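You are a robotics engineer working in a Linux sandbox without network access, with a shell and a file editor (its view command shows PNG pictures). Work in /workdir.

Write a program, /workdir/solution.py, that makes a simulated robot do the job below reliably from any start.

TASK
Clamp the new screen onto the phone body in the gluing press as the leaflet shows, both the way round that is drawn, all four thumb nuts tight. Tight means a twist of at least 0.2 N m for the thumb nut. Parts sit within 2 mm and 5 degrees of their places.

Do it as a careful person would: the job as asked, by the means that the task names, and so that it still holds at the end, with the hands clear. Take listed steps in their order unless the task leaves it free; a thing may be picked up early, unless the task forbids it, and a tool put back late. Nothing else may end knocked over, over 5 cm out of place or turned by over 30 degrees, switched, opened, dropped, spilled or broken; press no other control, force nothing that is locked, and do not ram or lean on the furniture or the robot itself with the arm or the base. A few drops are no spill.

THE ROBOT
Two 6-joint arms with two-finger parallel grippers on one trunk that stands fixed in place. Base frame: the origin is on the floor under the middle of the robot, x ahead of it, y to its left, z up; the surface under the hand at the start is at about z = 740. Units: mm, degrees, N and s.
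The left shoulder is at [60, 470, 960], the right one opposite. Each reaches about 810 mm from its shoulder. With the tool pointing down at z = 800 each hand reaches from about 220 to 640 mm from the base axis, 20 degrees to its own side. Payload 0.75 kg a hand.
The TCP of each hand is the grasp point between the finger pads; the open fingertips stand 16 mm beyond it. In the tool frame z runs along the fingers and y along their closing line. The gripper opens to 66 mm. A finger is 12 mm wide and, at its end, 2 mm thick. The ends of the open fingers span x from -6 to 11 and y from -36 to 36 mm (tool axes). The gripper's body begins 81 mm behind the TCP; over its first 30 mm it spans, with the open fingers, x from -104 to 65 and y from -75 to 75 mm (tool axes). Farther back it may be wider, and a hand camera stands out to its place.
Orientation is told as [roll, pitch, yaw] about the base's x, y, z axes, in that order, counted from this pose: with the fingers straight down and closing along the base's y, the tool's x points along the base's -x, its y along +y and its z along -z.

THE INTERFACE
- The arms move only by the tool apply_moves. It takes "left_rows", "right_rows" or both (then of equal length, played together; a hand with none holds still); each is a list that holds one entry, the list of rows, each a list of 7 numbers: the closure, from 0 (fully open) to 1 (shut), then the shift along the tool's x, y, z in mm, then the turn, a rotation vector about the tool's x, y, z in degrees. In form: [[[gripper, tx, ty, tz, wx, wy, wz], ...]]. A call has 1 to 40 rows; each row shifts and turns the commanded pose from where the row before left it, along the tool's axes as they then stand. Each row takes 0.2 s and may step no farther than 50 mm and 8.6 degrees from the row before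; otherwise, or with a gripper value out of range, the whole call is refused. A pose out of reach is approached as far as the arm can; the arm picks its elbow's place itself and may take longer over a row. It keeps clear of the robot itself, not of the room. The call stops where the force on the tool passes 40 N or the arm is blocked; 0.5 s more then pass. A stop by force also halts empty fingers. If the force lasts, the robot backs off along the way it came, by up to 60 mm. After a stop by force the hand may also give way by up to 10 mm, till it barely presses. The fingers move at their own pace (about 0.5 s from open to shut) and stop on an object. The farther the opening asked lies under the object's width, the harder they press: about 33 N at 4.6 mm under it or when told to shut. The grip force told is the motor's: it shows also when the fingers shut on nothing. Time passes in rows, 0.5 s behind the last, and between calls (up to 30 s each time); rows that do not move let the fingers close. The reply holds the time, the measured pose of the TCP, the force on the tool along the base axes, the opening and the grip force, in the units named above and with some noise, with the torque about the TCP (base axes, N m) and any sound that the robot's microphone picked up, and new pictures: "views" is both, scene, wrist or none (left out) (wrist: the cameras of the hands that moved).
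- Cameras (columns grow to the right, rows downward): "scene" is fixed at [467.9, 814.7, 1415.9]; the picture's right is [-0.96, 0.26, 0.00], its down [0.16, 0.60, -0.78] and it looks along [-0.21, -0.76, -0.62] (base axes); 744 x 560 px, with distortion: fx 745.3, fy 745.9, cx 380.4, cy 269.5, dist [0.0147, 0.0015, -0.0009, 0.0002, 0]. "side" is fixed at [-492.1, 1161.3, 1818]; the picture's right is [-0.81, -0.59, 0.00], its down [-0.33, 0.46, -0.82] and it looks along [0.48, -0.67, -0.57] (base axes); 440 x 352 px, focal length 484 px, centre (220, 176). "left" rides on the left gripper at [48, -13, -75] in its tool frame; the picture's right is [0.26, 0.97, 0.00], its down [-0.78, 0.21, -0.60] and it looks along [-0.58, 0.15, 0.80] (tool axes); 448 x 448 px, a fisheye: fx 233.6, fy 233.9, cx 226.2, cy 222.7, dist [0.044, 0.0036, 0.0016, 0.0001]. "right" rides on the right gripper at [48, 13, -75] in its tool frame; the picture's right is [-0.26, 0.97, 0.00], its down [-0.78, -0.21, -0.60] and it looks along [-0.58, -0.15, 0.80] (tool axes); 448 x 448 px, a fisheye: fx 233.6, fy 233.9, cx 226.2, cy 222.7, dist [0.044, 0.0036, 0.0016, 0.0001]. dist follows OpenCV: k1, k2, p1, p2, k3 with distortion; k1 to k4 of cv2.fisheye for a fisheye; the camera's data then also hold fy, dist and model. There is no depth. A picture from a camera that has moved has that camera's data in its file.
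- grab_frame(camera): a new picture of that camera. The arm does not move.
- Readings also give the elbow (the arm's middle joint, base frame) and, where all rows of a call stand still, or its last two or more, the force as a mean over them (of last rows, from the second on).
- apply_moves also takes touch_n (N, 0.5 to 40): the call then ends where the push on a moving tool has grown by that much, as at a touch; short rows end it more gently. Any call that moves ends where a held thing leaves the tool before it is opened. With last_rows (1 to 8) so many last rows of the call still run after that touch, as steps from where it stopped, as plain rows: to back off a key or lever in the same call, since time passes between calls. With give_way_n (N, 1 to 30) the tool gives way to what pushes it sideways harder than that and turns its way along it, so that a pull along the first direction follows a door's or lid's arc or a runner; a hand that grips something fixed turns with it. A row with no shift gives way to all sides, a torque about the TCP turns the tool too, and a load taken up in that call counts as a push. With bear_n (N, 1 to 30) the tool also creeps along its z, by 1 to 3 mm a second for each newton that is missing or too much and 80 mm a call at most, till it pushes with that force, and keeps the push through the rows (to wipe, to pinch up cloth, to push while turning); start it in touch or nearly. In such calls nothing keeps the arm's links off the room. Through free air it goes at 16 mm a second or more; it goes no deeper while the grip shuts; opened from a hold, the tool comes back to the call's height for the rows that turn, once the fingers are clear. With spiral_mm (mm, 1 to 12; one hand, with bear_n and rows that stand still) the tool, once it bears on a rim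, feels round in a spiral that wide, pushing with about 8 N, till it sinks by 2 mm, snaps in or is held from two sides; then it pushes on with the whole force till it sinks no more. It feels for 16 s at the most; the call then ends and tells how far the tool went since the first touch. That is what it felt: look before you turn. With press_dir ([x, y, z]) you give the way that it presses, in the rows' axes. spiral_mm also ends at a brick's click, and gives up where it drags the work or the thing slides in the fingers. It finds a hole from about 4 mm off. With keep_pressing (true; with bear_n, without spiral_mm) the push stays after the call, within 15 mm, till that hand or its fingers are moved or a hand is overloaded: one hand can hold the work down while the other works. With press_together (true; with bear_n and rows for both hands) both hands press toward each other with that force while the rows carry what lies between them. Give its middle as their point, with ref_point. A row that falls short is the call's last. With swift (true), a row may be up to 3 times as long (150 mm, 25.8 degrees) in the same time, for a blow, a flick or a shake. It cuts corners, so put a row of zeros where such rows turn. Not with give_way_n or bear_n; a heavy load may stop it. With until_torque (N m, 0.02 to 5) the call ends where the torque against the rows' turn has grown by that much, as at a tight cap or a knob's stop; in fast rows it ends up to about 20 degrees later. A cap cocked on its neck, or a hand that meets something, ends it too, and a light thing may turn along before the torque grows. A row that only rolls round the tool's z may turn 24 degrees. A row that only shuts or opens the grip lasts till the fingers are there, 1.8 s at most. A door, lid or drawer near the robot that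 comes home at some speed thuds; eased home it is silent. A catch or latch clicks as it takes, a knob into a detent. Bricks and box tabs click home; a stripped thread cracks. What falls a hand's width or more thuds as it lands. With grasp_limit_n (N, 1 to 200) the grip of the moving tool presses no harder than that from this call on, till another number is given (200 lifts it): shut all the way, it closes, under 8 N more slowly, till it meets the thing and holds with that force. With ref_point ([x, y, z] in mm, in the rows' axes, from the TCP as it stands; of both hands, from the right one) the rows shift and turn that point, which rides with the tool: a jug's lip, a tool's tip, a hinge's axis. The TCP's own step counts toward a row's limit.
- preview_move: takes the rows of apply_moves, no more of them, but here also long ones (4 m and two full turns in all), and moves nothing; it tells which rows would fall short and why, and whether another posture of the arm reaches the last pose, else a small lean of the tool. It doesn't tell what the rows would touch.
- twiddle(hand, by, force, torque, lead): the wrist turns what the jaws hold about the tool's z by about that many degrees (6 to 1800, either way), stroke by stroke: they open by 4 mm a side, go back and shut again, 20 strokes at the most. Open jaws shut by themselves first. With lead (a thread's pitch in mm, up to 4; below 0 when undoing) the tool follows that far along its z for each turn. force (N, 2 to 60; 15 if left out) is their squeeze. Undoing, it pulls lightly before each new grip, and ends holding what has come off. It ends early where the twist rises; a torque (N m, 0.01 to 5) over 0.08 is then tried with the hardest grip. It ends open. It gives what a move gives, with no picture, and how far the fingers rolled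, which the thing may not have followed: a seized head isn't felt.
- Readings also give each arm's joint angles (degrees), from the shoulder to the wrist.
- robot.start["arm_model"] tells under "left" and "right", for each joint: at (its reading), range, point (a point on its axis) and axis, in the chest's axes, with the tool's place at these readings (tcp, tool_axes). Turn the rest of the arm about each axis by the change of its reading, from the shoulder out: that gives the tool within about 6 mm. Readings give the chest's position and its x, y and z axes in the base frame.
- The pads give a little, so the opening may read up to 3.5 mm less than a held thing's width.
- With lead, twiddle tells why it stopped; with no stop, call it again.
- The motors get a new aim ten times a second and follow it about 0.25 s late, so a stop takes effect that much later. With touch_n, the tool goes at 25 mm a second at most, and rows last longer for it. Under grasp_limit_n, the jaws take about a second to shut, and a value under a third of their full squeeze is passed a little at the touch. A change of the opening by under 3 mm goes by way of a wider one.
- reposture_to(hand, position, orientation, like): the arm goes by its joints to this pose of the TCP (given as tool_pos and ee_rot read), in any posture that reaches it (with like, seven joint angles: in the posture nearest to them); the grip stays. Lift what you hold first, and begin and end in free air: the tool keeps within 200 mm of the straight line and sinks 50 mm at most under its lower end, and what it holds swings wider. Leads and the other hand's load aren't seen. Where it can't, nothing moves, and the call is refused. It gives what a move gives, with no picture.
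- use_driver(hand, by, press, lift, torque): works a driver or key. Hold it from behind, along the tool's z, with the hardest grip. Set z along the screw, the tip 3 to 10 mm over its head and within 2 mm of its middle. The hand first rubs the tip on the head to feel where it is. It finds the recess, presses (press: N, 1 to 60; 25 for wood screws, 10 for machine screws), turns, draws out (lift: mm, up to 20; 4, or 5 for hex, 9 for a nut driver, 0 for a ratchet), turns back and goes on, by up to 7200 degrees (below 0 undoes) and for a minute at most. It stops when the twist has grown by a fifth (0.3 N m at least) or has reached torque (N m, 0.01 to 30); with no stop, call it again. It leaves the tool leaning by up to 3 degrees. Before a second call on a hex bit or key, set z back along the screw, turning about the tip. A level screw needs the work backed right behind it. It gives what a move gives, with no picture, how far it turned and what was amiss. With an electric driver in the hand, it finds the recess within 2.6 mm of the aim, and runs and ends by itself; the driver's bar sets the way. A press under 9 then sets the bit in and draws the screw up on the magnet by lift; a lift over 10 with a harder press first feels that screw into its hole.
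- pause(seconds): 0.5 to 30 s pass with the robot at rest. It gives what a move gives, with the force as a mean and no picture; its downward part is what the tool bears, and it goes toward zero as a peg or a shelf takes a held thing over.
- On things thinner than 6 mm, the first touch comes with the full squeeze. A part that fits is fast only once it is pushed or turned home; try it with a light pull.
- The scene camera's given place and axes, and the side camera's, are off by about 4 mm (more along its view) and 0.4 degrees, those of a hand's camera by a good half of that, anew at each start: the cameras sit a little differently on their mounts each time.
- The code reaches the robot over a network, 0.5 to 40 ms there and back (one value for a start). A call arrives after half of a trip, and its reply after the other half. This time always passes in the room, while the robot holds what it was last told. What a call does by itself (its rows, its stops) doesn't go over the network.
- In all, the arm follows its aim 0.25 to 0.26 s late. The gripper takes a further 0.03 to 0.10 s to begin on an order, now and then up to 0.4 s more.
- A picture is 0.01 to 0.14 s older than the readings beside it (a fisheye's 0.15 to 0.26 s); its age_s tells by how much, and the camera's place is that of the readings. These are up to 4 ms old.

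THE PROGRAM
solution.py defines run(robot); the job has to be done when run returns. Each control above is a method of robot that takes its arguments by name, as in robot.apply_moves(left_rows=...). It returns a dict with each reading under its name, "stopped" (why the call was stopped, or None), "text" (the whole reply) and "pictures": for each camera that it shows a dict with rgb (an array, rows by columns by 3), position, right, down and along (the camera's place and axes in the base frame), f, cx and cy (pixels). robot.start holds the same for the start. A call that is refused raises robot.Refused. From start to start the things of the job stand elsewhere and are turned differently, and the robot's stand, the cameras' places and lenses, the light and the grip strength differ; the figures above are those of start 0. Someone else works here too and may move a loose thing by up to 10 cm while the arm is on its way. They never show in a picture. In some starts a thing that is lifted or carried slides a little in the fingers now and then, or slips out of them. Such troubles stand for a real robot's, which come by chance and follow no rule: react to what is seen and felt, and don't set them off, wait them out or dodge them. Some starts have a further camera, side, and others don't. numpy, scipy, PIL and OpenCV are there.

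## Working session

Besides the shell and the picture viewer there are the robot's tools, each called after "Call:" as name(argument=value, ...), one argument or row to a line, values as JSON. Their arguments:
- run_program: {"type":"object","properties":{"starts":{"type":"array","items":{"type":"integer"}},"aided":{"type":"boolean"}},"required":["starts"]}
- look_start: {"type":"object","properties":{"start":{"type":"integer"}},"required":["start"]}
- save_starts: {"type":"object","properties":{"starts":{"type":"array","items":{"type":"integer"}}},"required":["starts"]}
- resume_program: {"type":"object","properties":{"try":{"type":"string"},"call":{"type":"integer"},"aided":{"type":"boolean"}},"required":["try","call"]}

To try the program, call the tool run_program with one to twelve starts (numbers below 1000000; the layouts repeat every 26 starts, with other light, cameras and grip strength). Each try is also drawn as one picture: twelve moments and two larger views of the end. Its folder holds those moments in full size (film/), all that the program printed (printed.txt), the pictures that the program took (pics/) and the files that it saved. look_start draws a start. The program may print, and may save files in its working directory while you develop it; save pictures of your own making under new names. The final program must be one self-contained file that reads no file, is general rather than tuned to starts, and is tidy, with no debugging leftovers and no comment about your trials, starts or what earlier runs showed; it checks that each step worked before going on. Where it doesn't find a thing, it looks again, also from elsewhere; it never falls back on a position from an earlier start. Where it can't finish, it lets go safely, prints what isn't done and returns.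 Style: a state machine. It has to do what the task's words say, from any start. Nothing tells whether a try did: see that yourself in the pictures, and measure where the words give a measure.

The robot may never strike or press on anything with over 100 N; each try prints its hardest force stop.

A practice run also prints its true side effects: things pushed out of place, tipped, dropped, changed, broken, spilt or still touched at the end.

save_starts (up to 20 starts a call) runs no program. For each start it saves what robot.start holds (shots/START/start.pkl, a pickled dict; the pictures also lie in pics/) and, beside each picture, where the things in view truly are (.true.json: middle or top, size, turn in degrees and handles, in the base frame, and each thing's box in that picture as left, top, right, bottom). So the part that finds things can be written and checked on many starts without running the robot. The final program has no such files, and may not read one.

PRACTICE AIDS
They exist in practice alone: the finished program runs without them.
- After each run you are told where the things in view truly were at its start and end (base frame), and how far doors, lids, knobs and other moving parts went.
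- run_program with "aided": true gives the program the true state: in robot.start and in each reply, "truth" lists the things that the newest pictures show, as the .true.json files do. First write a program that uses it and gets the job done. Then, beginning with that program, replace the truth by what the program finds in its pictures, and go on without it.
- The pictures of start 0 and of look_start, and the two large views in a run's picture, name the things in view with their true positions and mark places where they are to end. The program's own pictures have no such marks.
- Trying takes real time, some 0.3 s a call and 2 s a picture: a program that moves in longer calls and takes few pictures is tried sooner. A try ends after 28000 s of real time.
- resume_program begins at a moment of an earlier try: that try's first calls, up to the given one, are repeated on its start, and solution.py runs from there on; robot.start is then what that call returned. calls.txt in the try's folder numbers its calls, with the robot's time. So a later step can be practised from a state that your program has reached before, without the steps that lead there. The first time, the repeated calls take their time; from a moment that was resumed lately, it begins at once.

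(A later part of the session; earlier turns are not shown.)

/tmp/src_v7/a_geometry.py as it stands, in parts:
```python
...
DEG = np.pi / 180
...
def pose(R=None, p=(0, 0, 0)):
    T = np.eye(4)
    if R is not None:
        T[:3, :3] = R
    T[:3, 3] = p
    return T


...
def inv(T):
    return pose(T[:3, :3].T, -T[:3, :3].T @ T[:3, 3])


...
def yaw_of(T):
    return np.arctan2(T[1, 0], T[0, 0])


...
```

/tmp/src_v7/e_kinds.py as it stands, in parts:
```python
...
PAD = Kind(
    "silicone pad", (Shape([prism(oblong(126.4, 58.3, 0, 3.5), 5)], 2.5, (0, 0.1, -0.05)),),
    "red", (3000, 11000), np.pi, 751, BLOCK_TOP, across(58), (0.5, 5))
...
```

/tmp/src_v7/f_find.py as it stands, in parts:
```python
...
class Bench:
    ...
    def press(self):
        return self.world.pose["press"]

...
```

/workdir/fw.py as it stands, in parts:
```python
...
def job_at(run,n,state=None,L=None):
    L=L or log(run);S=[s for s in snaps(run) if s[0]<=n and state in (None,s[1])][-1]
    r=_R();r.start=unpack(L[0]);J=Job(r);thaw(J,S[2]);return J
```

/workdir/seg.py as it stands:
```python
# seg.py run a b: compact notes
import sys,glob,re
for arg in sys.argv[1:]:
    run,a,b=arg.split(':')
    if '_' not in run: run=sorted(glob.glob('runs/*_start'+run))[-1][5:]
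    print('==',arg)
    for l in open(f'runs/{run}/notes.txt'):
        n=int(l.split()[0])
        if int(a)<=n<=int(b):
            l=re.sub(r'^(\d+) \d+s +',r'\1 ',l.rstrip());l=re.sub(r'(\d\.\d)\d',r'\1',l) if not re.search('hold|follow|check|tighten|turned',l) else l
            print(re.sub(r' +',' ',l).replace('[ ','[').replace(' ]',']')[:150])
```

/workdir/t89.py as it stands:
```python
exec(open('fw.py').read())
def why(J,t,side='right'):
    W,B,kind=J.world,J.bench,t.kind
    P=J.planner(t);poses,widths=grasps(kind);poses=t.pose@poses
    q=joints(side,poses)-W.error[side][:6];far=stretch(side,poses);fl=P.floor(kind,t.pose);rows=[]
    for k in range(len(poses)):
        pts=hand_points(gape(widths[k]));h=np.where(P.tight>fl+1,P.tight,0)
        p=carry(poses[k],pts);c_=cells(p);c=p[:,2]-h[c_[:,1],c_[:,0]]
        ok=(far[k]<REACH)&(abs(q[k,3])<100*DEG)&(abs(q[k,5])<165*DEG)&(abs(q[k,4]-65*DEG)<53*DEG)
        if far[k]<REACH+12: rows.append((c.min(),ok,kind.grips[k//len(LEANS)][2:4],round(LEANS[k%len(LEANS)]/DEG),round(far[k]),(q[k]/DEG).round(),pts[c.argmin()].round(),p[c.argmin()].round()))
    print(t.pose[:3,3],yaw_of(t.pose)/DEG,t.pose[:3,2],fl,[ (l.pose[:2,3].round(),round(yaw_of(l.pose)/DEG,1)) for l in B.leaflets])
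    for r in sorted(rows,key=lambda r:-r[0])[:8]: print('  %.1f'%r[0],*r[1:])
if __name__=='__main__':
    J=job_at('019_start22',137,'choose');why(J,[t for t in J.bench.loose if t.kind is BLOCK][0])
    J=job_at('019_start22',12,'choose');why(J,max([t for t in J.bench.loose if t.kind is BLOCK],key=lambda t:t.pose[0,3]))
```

```bash
cd /workdir && sed -n 330,640p src/i_job.py
```

```text
            goal, cost = planner.best_hold(arm.side, kind, T, hold, plan.width)
            ways.append((goal, cost + extra + aslant))
        goal = min(ways, key=lambda way: way[1])[0]
        foot = self.hold[:3, 3]
        self.travel(shifted(goal, 22 * UP))
        arm.move(shifted(goal, 7 * UP), speed=60)
        arm.aim(goal, foot, across=2.5, lean=2.5, yaw=4)
        arm.lower(shifted(goal, -8 * UP), foot, push=5)
        note("   laid at", arm.miss(goal, foot))  # DEV
        T = arm.tool @ self.hold
        thing = Thing(kind, pose(rz(yaw_of(T) * (kind.period > 0)), T[:3, 3]))
        self.let_go(plan.width)
        self.bench.loose.append(thing)
        if self.setbacks >= self.PATIENCE:
            return self.finish
        self.plan = self.best_plan(thing)
        return self.approach if self.plan.cost < NEVER else self.choose

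    def let_go(self, width, look=False):
        arm = self.arm
        arm.relax()
        self.hold = None
        arm.jaws(gape(width))
        arm.rise(35, look=look)

    def insert(self):
        """Bring the thing over its place, aim it by eye, and lower it."""
        plan, arm, bench = self.plan, self.arm, self.bench
        kind, planner, place = plan.thing.kind, self.planner(), bench.press @ plan.place.pose
        tool, cost = planner.best_hold(arm.side, kind, shifted(place, 3 * UP), self.hold, plan.width)
        if kind is NUT:
            tool = next(iter(planner.stroke(arm.side, shifted(place, 3 * UP), self.hold)), tool)
        if cost >= NEVER:
            self.setbacks += 1
            return self.lay_down
        seat, planned = shifted(inv(bench.press) @ tool @ self.hold, -3 * UP), self.hold
        goal = lambda z: shifted(bench.press @ seat @ inv(self.hold), (z - seat[2, 3]) * UP)
        self.travel(goal(kind.gate + 25), look=True)
        if not self.see_press(self.see_hold()):
            return self.seek_press
        above = max(kind.gate, seat[2, 3] + 2) + 9
        for attempt in range(4):
            arm.move(within_reach(arm.side, goal(above), REACH + 3), speed=60, look=True)
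            self.see_press(self.see_hold())
            if self.rolled() and self.setbacks < 6:
                self.setbacks += 1
                return self.lay_down
            if np.linalg.norm(motion_of(inv(planned) @ self.hold)[3:5]) > 12 * DEG:
                break
            stray = arm.aim(goal(kind.gate), self.hold[:3, 3], 1.0, *((2.0, 2.0) if kind.small else (1.2, 0.6)), least=1.5)
            if stray < 1.5 + attempt / 2 and (self.catch_thread(goal(kind.gate), 1.5 + attempt) if kind is NUT
                                              else self.sink(goal, seat[2, 3])):
                note("   seated", arm.miss(goal(seat[2, 3]), self.hold[:3, 3]))  # DEV
                self.let_go(plan.width, look=True)
                return self.check
            note("   not in", arm.miss(goal(kind.gate), self.hold[:3, 3]))  # DEV
            arm.move(within_reach(arm.side, goal(above + 10), REACH + 3), speed=60)
        self.setbacks += 1
        return self.insert if self.setbacks % 2 and self.setbacks < self.PATIENCE else self.lay_down

    def sink(self, goal, seat):
        """Work the held thing down to its seat, or till the fingertips touch; goal gives the tool's pose for a height."""
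        arm, kind, foot = self.arm, self.plan.thing.kind, self.hold[:3, 3]
        lowest = seat + max(0, self.overhang())
        coax = lambda T, slack: arm.lower(T, foot, slack) or (arm.feel(T, foot, slack) and arm.lower(T, foot, slack))
        if kind.gate - lowest < 5 and not kind.small:
            arm.lower(goal(lowest - 2), foot, push=3)
            self.see_press(self.see_hold())
            miss = arm.miss(goal(lowest), self.hold[:3, 3])
            self.jolt()
            return np.hypot(*miss[:2]) < 1.2 + self.setbacks / 8 and abs(miss[5]) < 1.2
        home = coax(goal(max(kind.gate - 4, lowest)), 1.0)
        if home:
            if kind.gate - lowest > 10:
                arm.move(goal(lowest + 3), speed=30, free=False)
            arm.lower(goal(lowest - 2), foot, push=5)
            home = self.washer_on() if kind is WASHER else arm.miss(goal(lowest), foot)[2] > -1.8 or coax(goal(lowest), 1.8)
        self.jolt()
        return home

    def washer_on(self):
        """Whether the held washer is round its stud; one that has caught on the tip swings or slides in the fingers."""
        self.see_press(self.see_hold())
        T = inv(self.bench.press @ self.plan.place.pose) @ self.arm.tool @ self.hold
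        note("   washer at", T[:3, 3], lean_of(T) / DEG, self.hold_clear)  # DEV
        return T[2, 3] < 8.5 and lean_of(T) < 15 * DEG

    def catch_thread(self, start, wobble):
        """Set the held nut on its stud, turn it on while circling it ever wider, and try it with a light pull."""
        arm = self.arm
        self.jolt()
        if arm.lower(shifted(start, -5 * UP), self.hold[:3, 3]):
            return False
        stroke = self.planner().stroke(arm.side, start @ self.hold, self.hold)
        radii = wobble * np.sin(np.linspace(0, np.pi, len(stroke)))
        arm.trace([swung(shifted(T, -5 * UP), r * np.array([np.cos(0.8 * k), np.sin(0.8 * k), 0]))
                   for k, (T, r) in enumerate(zip(stroke, radii))], free=False)
        note("   first stroke", len(stroke), arm.miss(start, self.hold[:3, 3])[:3], arm.twist)  # DEV
        height = min(arm.tool[2, 3], start[2, 3])
        arm.rise(12, free=False)
        note("   pulled up", arm.tool[2, 3] - height, arm.opening)  # DEV
        if 2 < arm.tool[2, 3] - height < 7:
            arm.rise(13, free=False)
            note("   pulled again", arm.tool[2, 3] - height, arm.opening)  # DEV
        self.jolt(3)
        if not self.gripping(NUT_WIDTH):
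            raise Trouble("the thumb nut has left the fingers")
        return arm.tool[2, 3] - height < 7

    def seating(self, place, heights=None):
        """How far a part lies from its place (shift and turn), or None if the present picture does not show it there."""
        kind, view = place.kind, self.see()
        heights = heights or ((4, 7, 10) if kind is NUT else (0, 3, 6, 9))
        self.see_press(view, place)
        press = self.world.expect(view, "press")[0]
        X0 = press @ place.pose
        view = view.without(press, POSTS if kind not in (WASHER, NUT) else STUD_ENDS * (kind is WASHER), 1)
        view.either_way = kind is WASHER
        model, play = washer_in_shade if kind is WASHER else kind, 2 if kind.period else 0.8
        fit = view.fit(model, X0, spread(play, play, 4, 1.5, 1.5, 3 if kind.period else 0.01),
                       view.search(model, [X0], lattice(1.5 * play, play * 0.75, heights)), (4, 3, 2, 2))
        trace(view, "check", kind, fit, motion_of(inv(X0) @ fit.X))  # DEV
        if fit.share < 0.5 or fit.count < 18:
            return None
        off, level = motion_of(inv(X0) @ fit.X), [0, 1, 5]
        if abs(off[2]) < 2.5 and not kind.small:
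            off[level] = np.linalg.solve(fit.info[np.ix_(level, level)] + np.eye(3), (fit.info @ off)[level])
        return off

    def accept(self, place, off):
        """Count a part as placed if it lies no farther than this from its place; tells whether it does."""
        unguided = place.kind is PAD and place.pose[2, 3] > BASE_TOP
        if (off is None or np.hypot(*off[:2]) > (1.6 if unguided else 2.5) or np.linalg.norm(off[3:]) > 4 * DEG
                or off[2] > {NUT: 11, WASHER: 6, BLOCK: 3.5}.get(place.kind, 2.5)):
            return False
        self.bench.placed[place] = Thing(place.kind, place.pose @ motion(off * (1, 1, 0, 0, 0, 1) * unguided))
        self.setbacks = self.surveys = 0
        return True

    def check(self):
        """See that the thing sits in its place, from elsewhere too if need be."""
        place, arm, bench, seen = self.plan.place, self.arm, self.bench, None
        for look, aside in enumerate(((0, 0), (-20, 15), (10, -30))):
            if place.kind is WASHER and look == 1:
                self.tamp(place)
            elif look:
                self.look_from(shifted(arm.tool @ pose(p=(*aside, 0)), 10 * UP))
            off = self.seating(place)
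            if self.accept(place, off):
                return self.choose
            seen = seen if off is None and not place.kind.small else off
        if seen is None:
            self.lost = Thing(place.kind, bench.press @ place.pose)
            return self.seek
        self.setbacks += 1
        bench.loose.append(Thing(place.kind, bench.press @ place.pose @ motion(seen), fallen=True, misplaced=True))
        return self.choose

    def tamp(self, place):
        """Press down a washer that may hang on its stud's tip, with a fingertip on either side of the stud."""
        arm = self.arm
        top = carry(self.bench.press @ place.pose, (0, 0, 3.8))
        goal = shifted(arm.tool, top - carry(arm.tool, TIP))
        arm.jaws(13)
        arm.move(shifted(goal, 24 * UP), speed=60)
        arm.aim(shifted(goal, 8 * UP), TIP, across=1.2)
        arm.lower(goal, TIP, push=8)
        self.jolt()
        self.let_go(self.plan.width, look=True)

    # ------------------------------------------------------------ the nuts

    def straddle(self):
        """Bring the open fingers round the nut; gives its stroke in the press's frame, and its height over its seat."""
        bench = self.bench
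        side, hold, stroke = self.planner(self.nut).best_stroke(bench.press @ self.nut.pose, self.arm.side)
        note("   stroke of", len(stroke), side, "lean %.0f" % (lean_of(hold) / DEG), self.nut.pose[:2, 3])  # DEV
        if len(stroke) < 3:
            raise Trouble("the thumb nut is out of reach")
        stroke = inv(bench.press) @ stroke
        self.use(side)
        self.arm.closure = 1 - gape(NUT_WIDTH) / WIDE
        self.travel(shifted(bench.press @ stroke[0], 32 * UP), look=True)
        height = self.nut_height((0, 3, 6, 9), 0 if self.nut in self.snug else 4)
        self.come_round(shifted(bench.press @ stroke[0], height * UP))
        return stroke, height

    def nut_height(self, heights, otherwise):
        off = self.seating(self.nut, heights)
        return max(otherwise if off is None else off[2], 0)

    def grip_nut(self, squeeze, height):
        """Close on the nut; gives its pose in the tool's frame, where the fingers have centred it."""
        self.jolt()
        self.arm.jaws(0, squeeze)
        if not self.gripping(NUT_WIDTH):
            raise Trouble("the fingers missed the thumb nut")
        hold = inv(self.arm.tool) @ shifted(self.bench.press @ self.nut.pose, height * UP)
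        note("   grip", self.arm.opening, carry(hold, (0, 0, 9)))  # DEV
        return shifted(hold, -carry(hold, (0, 0, 9)) * (0, 1, 0))

    def screw(self):
        """Run the nut down its stud with a light grip, stroke by stroke, till it is snug."""
        stroke, height = self.straddle()
        arm, arc = self.arm, (len(stroke) - 1) * NOTCH
        notches = np.arange(len(stroke))[::-3 if lean_of(stroke[0]) < 5 * DEG else -2][::-1]
        at = lambda k: shifted(self.bench.press @ stroke[k], height * UP)
        for _ in range(int(11 * 2 * np.pi / arc) + 1):
            hold = self.grip_nut(12, height)
            turns = [arm.tool @ hold @ pose(rz(-a), -PITCH * a / (2 * np.pi) * UP) @ inv(hold) for a in notches * NOTCH]
            if arm.trace(turns, free=False, swift=True, until_torque=self.SNUG) or arm.twist > self.SNUG:
                break
            note("   turned", arm.twist, arm.lag() / DEG, arm.miss(turns[-1], TIP)[:3])  # DEV
            height = max(height - PITCH * arc / (2 * np.pi), 0)
            arm.relax()
            arm.jaws(gape(NUT_WIDTH))
            arm.trace([at(k) for k in (*notches[::-1], 0)], free=False, swift=True, look=True)
            height = self.nut_height((height - 1.5, height + 1.5), height)
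            miss = arm.miss(at(0), TIP)
            note("   back", height, miss)  # DEV
            if miss[2] > 4:
                self.come_round(at(0))
            elif np.hypot(*miss[:2]) > 2.5 or miss[2] < -2.5:
                arm.aim(at(0), TIP, across=1.8, lean=2.5, yaw=4)
                arm.lower(at(0), TIP, slack=1.5, push=5)
        else:
            raise Trouble("the thumb nut does not come to its seat")
        note("   snug", arm.twist, joints(arm.side, arm.read)[5] / DEG)  # DEV
        self.let_go(NUT_WIDTH, look=True)
        if self.nut_height((0, 3, 6), height) < 3.5:
            self.snug.append(self.nut)
        else:
            self.setbacks += 1
        arm.get_in_step()
        return self.choose

    def tighten(self):
        """Turn the nut on in small steps with the hardest grip, till the wrist feels that it is tight."""
        self.tried.append(self.nut)
        stroke, _ = self.straddle()
        arm, turned, firm = self.arm, 0.0, 0
        hold = self.grip_nut(NUT.squeeze, 0)
        while firm < 5 and turned < min((len(stroke) - 1) * NOTCH, 120 * DEG):
            step = np.clip((self.AIMED + 0.03 - arm.twist) / 0.12, 1, 4) * DEG
            arm.send([arm.command @ hold @ pose(rz(-step)) @ inv(hold)])
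            note("   tighten %.1f" % (turned / DEG), arm.twist, arm.lag() / DEG, joints(arm.side, arm.read)[5] / DEG, arm.opening)  # DEV
            turned, firm = turned + step, firm + (arm.twist > self.TIGHT) + 2 * (arm.twist > self.AIMED)
        twist = arm.twist
        self.let_go(NUT_WIDTH)
        if firm >= 5:
            self.tight.append(self.nut)
            self.setbacks = 0
        else:
            self.setbacks += 0.5
            if twist < self.SNUG:
                self.snug.remove(self.nut)
        return self.choose

    # ------------------------------------------------------------ when something went wrong

    def seek(self):
        """Look for a thing that fell, was moved or lies askew, round where it last was."""
        bench, lost = self.bench, self.lost
        self.setbacks += 1
        close = [(10, 15, 810), (10, -15, 810)] * (lost.kind is WASHER)
        for dx, dy, z in close + [(-90, 0, 885), (-50, 60, 885), (-110, -70, 885)]:
            view, _ = self.look_from(hand_at(max(lost.pose[0, 3] + dx, 230), lost.pose[1, 3] + dy, z))
            if bench.gather(view, [lost.kind], RAISED, lost.pose, (dx, dy, z) in close):
                break
        return self.choose

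    def seek_press(self):
        """With a part in hand, look for the press from higher up; it may have been moved."""
        self.setbacks += 1
        x, y = self.bench.press[:2, 3]
        for dx, dy in ((-110, 0), (-110, 70), (-110, -70)):
            if self.look_from(hand_at(x + dx, y + dy, 915, 5))[1]:
                return self.insert if self.setbacks < self.PATIENCE else self.lay_down
        return self.lay_down

    def recover(self):
        """Come clear, and go on with what the hand still holds, or look for what it has lost."""
        arm = self.arm
        self.mishaps[arm.side].append(arm.tool)
        self.jolt()
        if self.hold is not None:
            kind = self.plan.thing.kind
            self.lost = Thing(kind, arm.tool @ self.hold)
            arm.jaws(0, kind.squeeze)
            if self.gripping(self.plan.width) and self.setbacks < self.PATIENCE + 2:
                self.come_clear(30)
                return self.insert if self.plan.place and self.setbacks < self.PATIENCE else self.lay_down
        lost, self.hold = self.hold is not None, None
        arm.jaws(max(arm.opening + 13, WIDE * (1 - arm.closure)))
        self.come_clear(40)
        if lost and self.plan.place and apart(self.lost.pose, self.bench.press @ self.plan.place.pose) < 8:
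            return self.check
        return self.seek if lost else self.choose

    def come_clear(self, height):
        with contextlib.suppress(Trouble):
            self.arm.rise(min(height, max(960 - self.arm.tool[2, 3], 0)))
        self.arm.get_in_step()

    def finish(self):
        """Take both hands clear."""
        self.use(None)


def run(robot):
    Job(robot).run()
```

```bash
cd /workdir && cat > t106.py <<'EOF'
exec(open('t89.py').read().split("if __name__")[0])
for n in (243,266):
    try:
        J=job_at('021_start39',n,'choose')
    except Exception as e:
        print(n,e);continue
    print(J.bench.press[:3,3],yaw_of(J.bench.press)/DEG)
    for t in J.bench.loose: print(t.kind.name,t.pose[:3,3].round(),round(yaw_of(t.pose)/DEG))
    for t in J.bench.loose:
        if t.kind is PAD:
            print((inv(J.bench.press)@t.pose)[:3,3])
            why(J,t,'left');why(J,t,'right')
EOF
python t106.py 2>&1 | cut -c1-200; python seg.py 39:217:276 | cut -c1-160 | head -70
```

```text
[460.54 128.45 739.91] -93.18367816848618
pressure plate [299. 106. 740.] 95
washer [ 416. -105.  752.] 0
washer [ 283. -106.  752.] 0
washer [ 349. -106.  752.] 0
washer [ 483. -104.  752.] 0
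thumb nut [ 436. -158.  741.] 0
thumb nut [ 353. -201.  741.] 0
thumb nut [ 534. -119.  741.] 0
thumb nut [ 622. -142.  741.] 0
silicone pad [405. 191. 757.] 94
[-59.36 -59.29  17.32]
[404.62 190.99 757.21] 93.71825302401841 [-0.61 -0.04  0.8 ] 739.3345016343817 [(array([555., 120.]), np.float64(0.7)), (array([ 564., -464.]), np.float64(0.9))]
  7.9 False (0, 58) 21 322 [-49.  30. 126. 146.  19.  85.] [ -2. -33.  16.] [432. 171. 778.]
  7.9 True (180, 58) 14 430 [-61.  40. 100.  57.  49. -18.] [-2. 33. 16.] [432. 163. 778.]
  7.8 False (0, 58) 14 338 [-52.  30. 123. 114.  19. 113.] [ -2. -33.  16.] [432. 171. 778.]
  7.8 True (180, 58) 7 406 [-59.  37. 106.  63.  40. -23.] [-2. 33. 16.] [432. 163. 778.]
  7.8 True (0, 58) 7 357 [-55.  31. 118.  89.  24. 135.] [ -2. -33.  16.] [432. 171. 778.]
  7.4 True (180, 58) 14 420 [-60.  39. 103.  58.  48. -19.] [ 0. 33. 16.] [431. 177. 778.]
  7.4 True (180, 58) -7 361 [-55.  32. 117.  88.  24. -44.] [ 7. 33. 17.] [432. 171. 777.]
  7.2 False (0, 58) 39 292 [ -37.   33.  133. -158.   36.   44.] [ -2. -33.  16.] [431. 183. 778.]
[404.62 190.99 757.21] 93.71825302401841 [-0.61 -0.04  0.8 ] 739.3345016343817 [(array([555., 120.]), np.float64(0.7)), (array([ 564., -464.]), np.float64(0.9))]
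  5.7 True (180, 58) 21 595 [ 67.  72.  33. -34.  44. 163.] [-22. -75. -78.] [301. 102. 777.]
  5.7 False (180, 58) 21 606 [ 68.  82.  12. -29.  53. 157.] [-22. -75. -78.] [300. 114. 777.]
  5.1 False (0, 58) -21 599 [ 68.  74.  29. -33.  46. -18.] [ 14.  51. -22.] [347. 137. 753.]
  5.0 False (0, 58) -21 610 [ 68.  82.  12. -29.  54. -23.] [ 16.  52. -23.] [346. 147. 753.]
  2.8 True (0, 58) -27 583 [ 66.  68.  43. -34.  32. -15.] [ 22.  75. -78.] [303.  98. 774.]
  2.8 True (0, 58) -27 594 [ 67.  72.  35. -31.  36. -19.] [ 22.  75. -78.] [303. 110. 774.]
  2.8 False (0, 58) -27 606 [ 68.  83.  12. -26.  47. -26.] [ 22.  75. -78.] [302. 124. 774.]
  1.0 False (180, 58) 27 580 [ 66.  67.  45. -35.  31. 165.] [-22. -75. -78.] [305.  94. 772.]
[461.1  128.3  739.93] -93.04592376097787
silicone pad [373. 192. 749.] 87
pressure plate [298. 106. 740.] 95
washer [ 416. -105.  752.] 0
washer [ 483. -104.  752.] 0
washer [ 349. -106.  753.] 0
washer [ 283. -107.  752.] 0
thumb nut [ 436. -159.  741.] 0
thumb nut [ 353. -201.  741.] 0
thumb nut [ 623. -143.  741.] 0
thumb nut [ 536. -120.  741.] 0
[-58.67 -91.62   9.09]
[372.72 191.74 749.  ] 86.60475388581602 [0.15 0.03 0.99] 742.2656627562163 [(array([556., 122.]), np.float64(0.9)), (array([ 567., -463.]), np.float64(1.1))]
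  -8.4 True (180, 58) 45 562 [-56.  63.  54.  23.  99.  39.] [-2. 35. 16.] [406. 159. 746.]
  -8.5 True (180, 58) 39 549 [-55.  58.  61.  20.  93.  39.] [-2. 35. 16.] [406. 159. 746.]
  -8.5 True (180, 58) 33 535 [-54.  54.  66.  17.  86.  40.] [-2. 35. 16.] [406. 159. 746.]
  -8.6 True (180, 58) 27 521 [-52.  51.  72.  14.  79.  41.] [-2. 35. 16.] [406. 160. 746.]
  -8.6 True (180, 58) 21 507 [-50.  47.  77.  10.  73.  43.] [-2. 35. 16.] [406. 160. 746.]
  -8.6 True (180, 58) 14 490 [-48.  44.  83.   6.  66.  47.] [-2. 35. 16.] [406. 159. 746.]
  -8.7 True (180, 58) 7 473 [-46.  41.  88.   0.  59.  51.] [-2. 35. 16.] [406. 159. 745.]
  -8.9 True (0, 58) 27 400 [-32.  35. 108. -45.  40. -81.] [ -2. -35.  16.] [406. 168. 745.]
[372.72 191.74 749.  ] 86.60475388581602 [0.15 0.03 0.99] 742.2656627562163 [(array([556., 122.]), np.float64(0.9)), (array([ 567., -463.]), np.float64(1.1))]
  -8.4 True (180, 58) 45 586 [ 56.  69.  41.  39.  43. 129.] [-2. 35. 16.] [406. 159. 746.]
  -8.5 False (180, 58) 39 602 [ 57.  75.  25.  28.  55. 141.] [-2. 35. 16.] [406. 159. 746.]
  -8.9 True (180, 58) 45 597 [ 57.  74.  32.  35.  47. 133.] [-2. 35. 16.] [406. 171. 745.]
  -9.2 True (0, 58) -45 589 [ 56.  70.  39.  38.  44. -50.] [  8. -35.  17.] [406. 159. 745.]
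  -9.2 False (0, 58) -39 605 [ 57.  79.  17.  26.  59. -37.] [  8. -35.  17.] [406. 159. 745.]
  -9.4 False (180, 58) 45 609 [ 57.  83.  12.  30.  54. 142.] [-2. 35. 16.] [407. 185. 745.]
  -9.6 False (0, 58) -45 600 [ 57.  75.  28.  34.  48. -44.] [  8. -35.  17.] [407. 171. 745.]
  -16.0 True (0, 58) -57 570 [ 56.  67.  52.  67.  33. -79.] [ 27. -61. -42.] [430. 104. 754.]
== 39:217:276
217 gripped 56.8 [-0.9 0.7 -0.5 -0.1 0.4 -0.2]
218 hold silicone pad 0.97 130 [0.98 0.11 2.11 -0.32 0.48 -0.34]
218 overhang 1.0
218 STATE insert
219 stopped stopped in row 15 (left hand): the held thing left the tool; the commanded pose is now the measured one
219 TROUBLE the left arm was stopped: stopped in row 15 (left hand): the held thing left the tool; the commanded pose is now the measured one
219 STATE recover
223 STATE seek
224 follow press 0.54 172 [0.38 -0.29 -0.59 -0.12 0.07 0.09]
224 STATE choose
224 plan silicone pad [402.5 191.6 757.4] left cost 8.5 lean 0 width 58 place [0. 0.]
224 STATE approach
225 found off by [2.4 -0.8 0.1] lean 37
225 plan silicone pad [404.9 190.7 757.5] left cost 8.0 lean 0 width 58 place [0. 0.]
225 STATE grasp
226 follow silicone pad 0.88 91 [0.19 -0.08 -0.19 -0.76 0.24 -0.02]
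227 aim 0 [2.8 -3.6 0. -0.9 -0.7 -0.1] height 8.2
228 aim 1 [1.7 -1.3 0. -0.0 -0.5 0.1] height 6.8
229 aim 2 [0.4 -0.7 0. 0.2 -0.0 0.1] height 8.0
229 lower: left 8.0 pushed 0.0 [-1.6 2.1]
230 lower: left 4.8 pushed 0.0 [-0.6 2.4]
231 lower: left 4.5 pushed 3.6 [-0.5 2.4]
232 lower: left 3.9 pushed 6.9 [-0.2 2.8]
233 aim 0 [1.6 -1.6 0. -0.4 -0.4 0.4] height 6.6
234 aim 1 [0.3 -1.5 0. -0.0 -0.0 -0.0] height 8.9
235 aim 2 [0.1 -1.4 0. -0.0 0. 0.1] height 9.3
236 aim 3 [-0.0 0.2 0. 0.2 0.1 0.6] height 9.5
236 lower: left 9.5 pushed 0.0 [-2.5 3.6]
237 lower: left 5.0 pushed 0.0 [-1.1 2.0]
238 lower: left 4.2 pushed 3.1 [-0.8 2.1]
239 lower: left 4.1 pushed 6.7 [-0.9 2.2]
240 gripped 4.3 [2.3 3.5 -2.3 0.3 -0.9 0.8]
240 TROUBLE the fingers missed the silicone pad
240 STATE recover
242 STATE choose
242 plan silicone pad [404.6 190.9 757.2] left cost 9.5 lean 0 width 58 place [0. 0.]
242 STATE approach
243 found off by [-30.2 0.4 -14.2] lean 1
243 plan silicone pad [374.3 191.4 743.] left cost 1000.0 lean 0 width 58 place [0. 0.]
243 TROUBLE the silicone pad is out of reach
243 STATE recover
245 STATE choose
245 plan silicone pad [374.3 191.4 743.] left cost 1000.0 lean 0 width 58 place [0. 0.]
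245 STATE survey
247 follow press 0.84 421 [-0.3 0.46 -0.18 -0.08 0.01 0.7]
248 follow press 0.76 367 [0.57 -0.5 -0.9 -0.35 0.14 -0.22]
249 follow press 0.84 157 [-0.04 -0.76 -0.46 -0.07 0.08 -0.09]
250 follow press 0.84 353 [0.1 0.87 0.21 0.04 0.06 -0.22]
252 follow press 0.82 403 [-0.22 -0.2 0.68 -0.01 0.19 -0.34]
253 follow press 0.89 93 [-0.79 -3.36 -1.04 -0.28 -0.02 0.35]
254 follow press 0.91 140 [-0.18 1.35 0.69 0.01 0.1 -0.19]
254 loose [('e pad', [363.0, 207.0, 783.0], 1.7), ('plate', [299.0, 105.0, 739.0], 1.5), ('asher', [349.0, -106.0, 752.0], 1.6), ('asher', [416.0, -10
254 STATE choose
254 plan silicone pad [363.3 207.3 782.5] left cost 0.8 lean 7 width 58 place [0. 0.]
254 STATE approach
256 found off by [11.1 -15.3 -43.3] lean 0
256 plan silicone pad [374.5 192.0 739.2] left cost 1000.0 lean 0 width 58 place [0. 0.]
256 TROUBLE the silicone pad is out of reach
256 STATE recover
258 STATE choose
258 plan silicone pad [374.5 192.0 739.2] left cost 1000.0 lean 0 width 58 place [0. 0.]
258 STATE survey
259 follow press 0.81 454 [-0.76 -0.18 -0.17 0.05 0.22 0.11]
260 follow press 0.67 221 [-0.06 -0.37 -0.72 -0.19 -0.05 -0.1]
261 follow press 0.80 131 [0.24 -1.57 -0.51 -0.09 0.06 -0.23]
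262 follow press 0.84 253 [-0.5 1.79 -0.23 0.05 0.1 0.13]
264 follow press 0.83 415 [0.05 -0.19 -0.07 -0.09 0.03 -0.12]
265 follow press 0.86 234 [0.56 -3.1 -1.6 -0.45 -0.12 0.13]
266 follow press 0.90 164 [-0.48 1.67 0.69 0.21 0.11 -0.08]
```

```bash
cd /workdir && cat src/f_find.py | sed -n 95,288p
```

```text
            self.table_colour[side] = np.median(colour[green], axis=0)
        L, a, b = self.table_colour[side]
        view.tints = 100 * view.colour[..., 0] / L, view.colour[..., 1] - a, view.colour[..., 2] - b
        return view

    def ground(self, view, z):
        """Where each pixel's ray meets this height, whether it does so steeply enough, and the area it covers."""
        camera = self.world.camera(view)
        rays = view.rays() @ camera[:3, :3].T
        steep, height = np.maximum(-rays[..., 2], 0.05), camera[2, 3] - z
        return (camera[:3, 3] + rays * (height / steep)[..., None], (view.free > 0) & (steep > 0.4),
                (height / view.lens["f"]) ** 2 / steep ** 3)

    def chart(self, view, work):
        """Take in where the leaflets stand behind this point of the table, and map their heights."""
        camera = self.world.camera(view)
        row, column = np.indices(CELLS)
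        ground = np.dstack([CORNER + CELL * np.dstack([column, row]), np.full(CELLS, TABLE)])
        self.backdrop = np.full(CELLS, TABLE - 5, np.float32)
        for leaflet in self.leaflets:
            leaflet.sight(view, camera, work)
            depth, lane, _ = np.moveaxis(carry(inv(leaflet.pose), ground), -1, 0)
            under = (depth > 0) & ((np.abs(lane) < LEAFLET_WIDTH / 2) | (depth > TABLE_DEPTH))
            self.backdrop[under] = np.maximum(self.backdrop, TABLE + depth * np.tan(leaflet.slope))[under]

    def heights(self, but=()):
        """A map of how high everything stands, with small margins; but lists loose things and places to leave out."""
        heights = grown(self.backdrop, 1)
        heights[:, :cells(np.array([STAND_FRONT, 0]))[0]] = STAND_TOP
        standing = ([(PRESS, self.press)] + [(t.kind, self.press @ t.pose) for place, t in self.placed.items() if place not in but]
                    + [(t.kind, t.pose) for t in self.loose if t not in but])
        pieces = [carry(T, piece) for kind, T in standing for piece in kind.pieces]
        things = np.zeros(CELLS, np.float32)
        for piece in sorted(pieces, key=lambda piece: piece[:, 2].max()):
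            cv2.fillConvexPoly(things, cv2.convexHull(cells(piece)), float(piece[:, 2].max()))
        return np.maximum(heights, things)

    @staticmethod
    def patch_match(view, kind, X):
        """How well the kind's colour fills its patch at this pose, and how far it runs on round the patch."""
        patch = view.outline(X, kind.patch)
        inside, around = grown(patch, -1) & view.free, (grown(patch, 5) - grown(patch, 2)) & view.free
        if not inside.any() or not around.any():
            return 0.0, 0.0
        return max(((mask[inside > 0].mean(), mask[around > 0].mean()) for mask in tinted(view, kind)),
                   key=lambda match: match[0] - match[1])

    def examine(self, view, kind, mark, reach, rest, fallen=False):
        """A find of a thing whose patch lies within reach of this point of the room; a fallen one may lie askew."""
        back = inv(self.world.camera(view))
        about = lambda R, point: pose(R, point - R @ kind.mark)
        gap = max(3, 300 / kind.radius) * DEG
        turns = np.arange(0, kind.period or gap, gap)
        X = view.search(kind, [back @ about(rz(a), mark) for a in turns], lattice(reach, 2.5))
        T = inv(back) @ X
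        mark, R = carry(T, kind.mark), T[:3, :3]
        ray = (mark - inv(back)[:3, 3]) / (mark[2] - inv(back)[2, 3])
        level = [back @ about(R @ rz(a * gap), mark + ray * dz) for a in ((-0.7, 0, 0.7) if kind.period else (0,))
                 for dz in ((-5, 0, 5) if kind.small else (-14, -7, 0, 7, 14))]
        X = view.search(kind, level, lattice(3, 1.5))
        T, doubt, fit = self.weigh(view, kind, X, rest, 0.7)
        askew = []
        model, least, reach = (TIPPED_WASHER, TIPPED, 7.5) if kind is WASHER else (kind, 7 * DEG, 3) if kind.small else (kind, 0, 6)
        if kind.small and fit.share < (0.9 if np.linalg.norm(X[:3, 3]) < 220 else 0.65 * (kind is NUT or fallen)):
            askew = [back @ about(turn(lean * DEG * axis) @ R, mark)
                     for axis in ring(1, 0, 12) for lean in {NUT: (43, 25), WASHER: (45, 30)}.get(kind, (15,))]
        elif fallen and not kind.small:
            askew = [X @ motion(np.array([0, 0, dz, roll * DEG, pitch * DEG, yaw * DEG])) for dz, roll, pitch, yaw
                     in itertools.product((-6, 0, 6), (-10, 0, 10), (-10, -5, 0, 5, 10), (-3, 0, 3))]
        if askew:
            other = self.weigh(view, model, view.search(model, askew, lattice(reach, 1.5)), rest, 10)
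            if other[2].share > fit.share + 0.12 and lean_of(inv(back) @ other[2].X) >= least:
                T, doubt, fit = other
        inside, around = self.patch_match(view, kind, fit.X)
        trace(view, "find", kind, fit, inside - around)  # DEV
        merit = fit.share + inside - around - np.linalg.norm(fit.X[:3, 3]) / 1000
        return Find(Thing(kind, inv(back) @ fit.X, merit, fallen), T, doubt, fit, inside, around)

    def weigh(self, view, kind, X, rest, lean):
        """Fit a thing from this start, knowing only about how high it rests and how far it may lean."""
        T = self.world.camera(view) @ X
        T[2, 3] = rest
        doubt = spread(15, 15, 0.2, 0.1, 0.1, 6) if kind is PRESS else spread(15, 15, 5, lean, lean, 6 if kind.period else 0.01)
        self.world.suppose("thing", T, doubt)
        X0, S, _ = self.world.expect(view, "thing")
        return T, doubt, view.fit(kind, X0, S, X, (4, 3, 2, 2) if lean < 1 or kind.small else (7, 5, 4, 3, 2, 2))

    def find(self, view, kind, raised=0, near=None):
        """The things of this kind that the view shows, the clearest first; fallen ones are sought raised by so much.

        Round the pose near, they are also sought by their edges alone.
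        """
        rest = kind.rest + raised
        ground, usable, area = self.ground(view, rest + kind.mark[2])
        marks, finds = [], []
        for mask in tinted(view, kind):
            count, label = cv2.connectedComponents((mask & usable).astype(np.uint8))
            total = np.bincount(label.ravel(), area.ravel(), count)
            marks += [np.average(ground[label == k], 0, area[label == k])
                      for k in np.flatnonzero((total[1:] > kind.area[0]) & (total[1:] < kind.area[1])) + 1]
        marks = [(mark, 18 if kind in (PAD, PLATE) else 5) for mark in marks]
        if near is not None:
            marks.append((np.r_[near[:2, 3], rest + kind.mark[2]], 40))
        for mark, reach in marks:
            known = any(np.hypot(*(carry(find.thing.pose, kind.mark) - mark)[:2]) < 15 for find in finds)
            if 180 < mark[0] < 800 and abs(mark[1]) < 600 and not known:
                find = self.examine(view, kind, mark, reach, rest, raised > 0)
                share, match = find.fit.share, find.inside - find.around
                if find.fit.count > 20 and (share > 0.55 and match > 0.5 and share + match > 1.3
                                            or near is not None and share > 0.7 and match > 0.2):
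                    finds.append(find)
        return sorted(finds, key=lambda find: -find.thing.merit)

    def locate(self, view, thing):
        """A find of a listed thing from close by, or None."""
        kind = thing.kind
        find = self.examine(view, kind, carry(thing.pose, kind.mark), 23, max(thing.pose[2, 3], kind.rest), thing.fallen)
        share = find.fit.share
        sure = share + find.inside > 1.35 or share > (0.8 if kind.small else 0.65)
        finds = [find] if find.fit.count > 30 and share > 0.55 and sure else []
        if not finds or share < 0.75:
            finds += [find for find in self.find(view, kind) if apart(find.thing.pose, thing.pose) < 28 + 0.3 * kind.radius]
        return max(finds, key=lambda find: find.thing.merit, default=None)

    def adopt(self, view, slot, find):
        """Follow this find from now on."""
        self.world.suppose(slot, find.guess, find.doubt)
        self.world.absorb(view, slot, find.fit)

    def gather(self, view, kinds, raised=(0,), near=None, close=False):
        """List the things that the view shows, if they rest on something; tells whether any was new.

        With near, only things round that pose count; from close by, they are also sought by their edges alone.
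        """
        known, back = len(self.loose), inv(self.world.camera(view))
        for leaflet in self.leaflets:
            view = view.without(back @ leaflet.pose, [leaflet.corners], 1)
        fitted = [carry(t.pose, piece) for t in self.placed.values() if t.kind in {WASHER, NUT} & set(kinds)
                  for piece in t.kind.pieces]
        view = view.without(back @ self.press, fitted + STUD_ENDS * (WASHER in kinds), 1)
        heights = self.heights(but=[thing for thing in self.loose if thing.kind in kinds])
        for kind, by in itertools.product(kinds, raised):
            for find in self.find(view, kind, by, near if close else None):
                column, row = cells(find.thing.pose[:3, 3])
                under, around = (heights[max(row - r, 0):row + r + 1, max(column - r, 0):column + r + 1]
                                 for r in (3, int(kind.radius / CELL)))
                rests = np.percentile(under, 25) - 8 < find.thing.pose[2, 3] < (around.max() + 20 if by else np.inf)
                if rests and (near is None or apart(find.thing.pose, near) < 160):
                    self.enter(find.thing)
        return len(self.loose) > known

    def enter(self, thing):
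        """List a loose part, unless it is listed from a better picture or lies in the press."""
        kind, placed = thing.kind, list(self.placed.values())
        if any(t.kind is kind and apart(self.press @ t.pose, thing.pose) < 1.3 * kind.radius
               for t in placed if kind.small or t is placed[-1]):
            return
        same = [t for t in self.loose if t.kind is kind and apart(t.pose, thing.pose) < 0.5 * kind.radius + 22]
        thing.pose[2, 3] = max(thing.pose[2, 3], kind.rest - 2)
        if all(t.merit < thing.merit for t in same):
            self.loose = [t for t in self.loose if t not in same] + [thing]

    def overlaps(self, thing):
        """Whether a small thing lies within a large one's outline, and so may only be a part of that."""
        return thing.kind.small and any((np.abs(inv(t.pose) @ thing.pose[:, 3])[:2] < t.kind.corners.max(0)[:2]).all()
                                        for t in self.loose if not t.kind.small)

    def follow(self, view, slot, kind, strays=(0, 4)):
        """Look for a thing where it is expected, then as if it had strayed by so many mm, and take in what is seen.

        Gives the share of its edges that showed, or 0 if they were too few.
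        """
        X0, known, _ = self.world.expect(view, slot)
        best = needed = None
        for stray in strays:
            doubt = spread(stray, stray, 0, 0, 0, 0.5 * stray * (kind.period > 0))
            S = known + doubt
            reach = np.clip(3 * np.sqrt(S[0, 0] + S[1, 1]), 4, 18 + 2 * stray * (not kind.small))
            swing = min(3 * np.sqrt(S[5, 5]), 12 * DEG) * (kind.period > 0)
            n, lift = int(swing * kind.radius / 2), min(reach / 3, 4)
            starts = [X0 @ pose(rz(swing * k / max(n, 1))) for k in range(-n, n + 1)]
            X = view.search(kind, starts, lattice(reach, max(1.5, reach / 18), (-lift, 0, lift)))
            fit = view.fit(kind, X0, S, X, (4, 3, 2, 2))
            if best is None or fit.count > 1.15 * best.count + 10 * (slot == "press"):
                best, needed = fit, doubt
            if best.share > (0.6 if slot == "press" else 0.7):
                break
        trace(view, "follow", kind, best, motion_of(inv(X0) @ best.X))  # DEV
        share, count = (0.35, 35) if slot == "press" else (0.55, 20)
        if best.share < share or best.count < count:
            return 0.0
        self.world.doubt(slot, needed)
        self.world.absorb(view, slot, best)
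        return best.share
```

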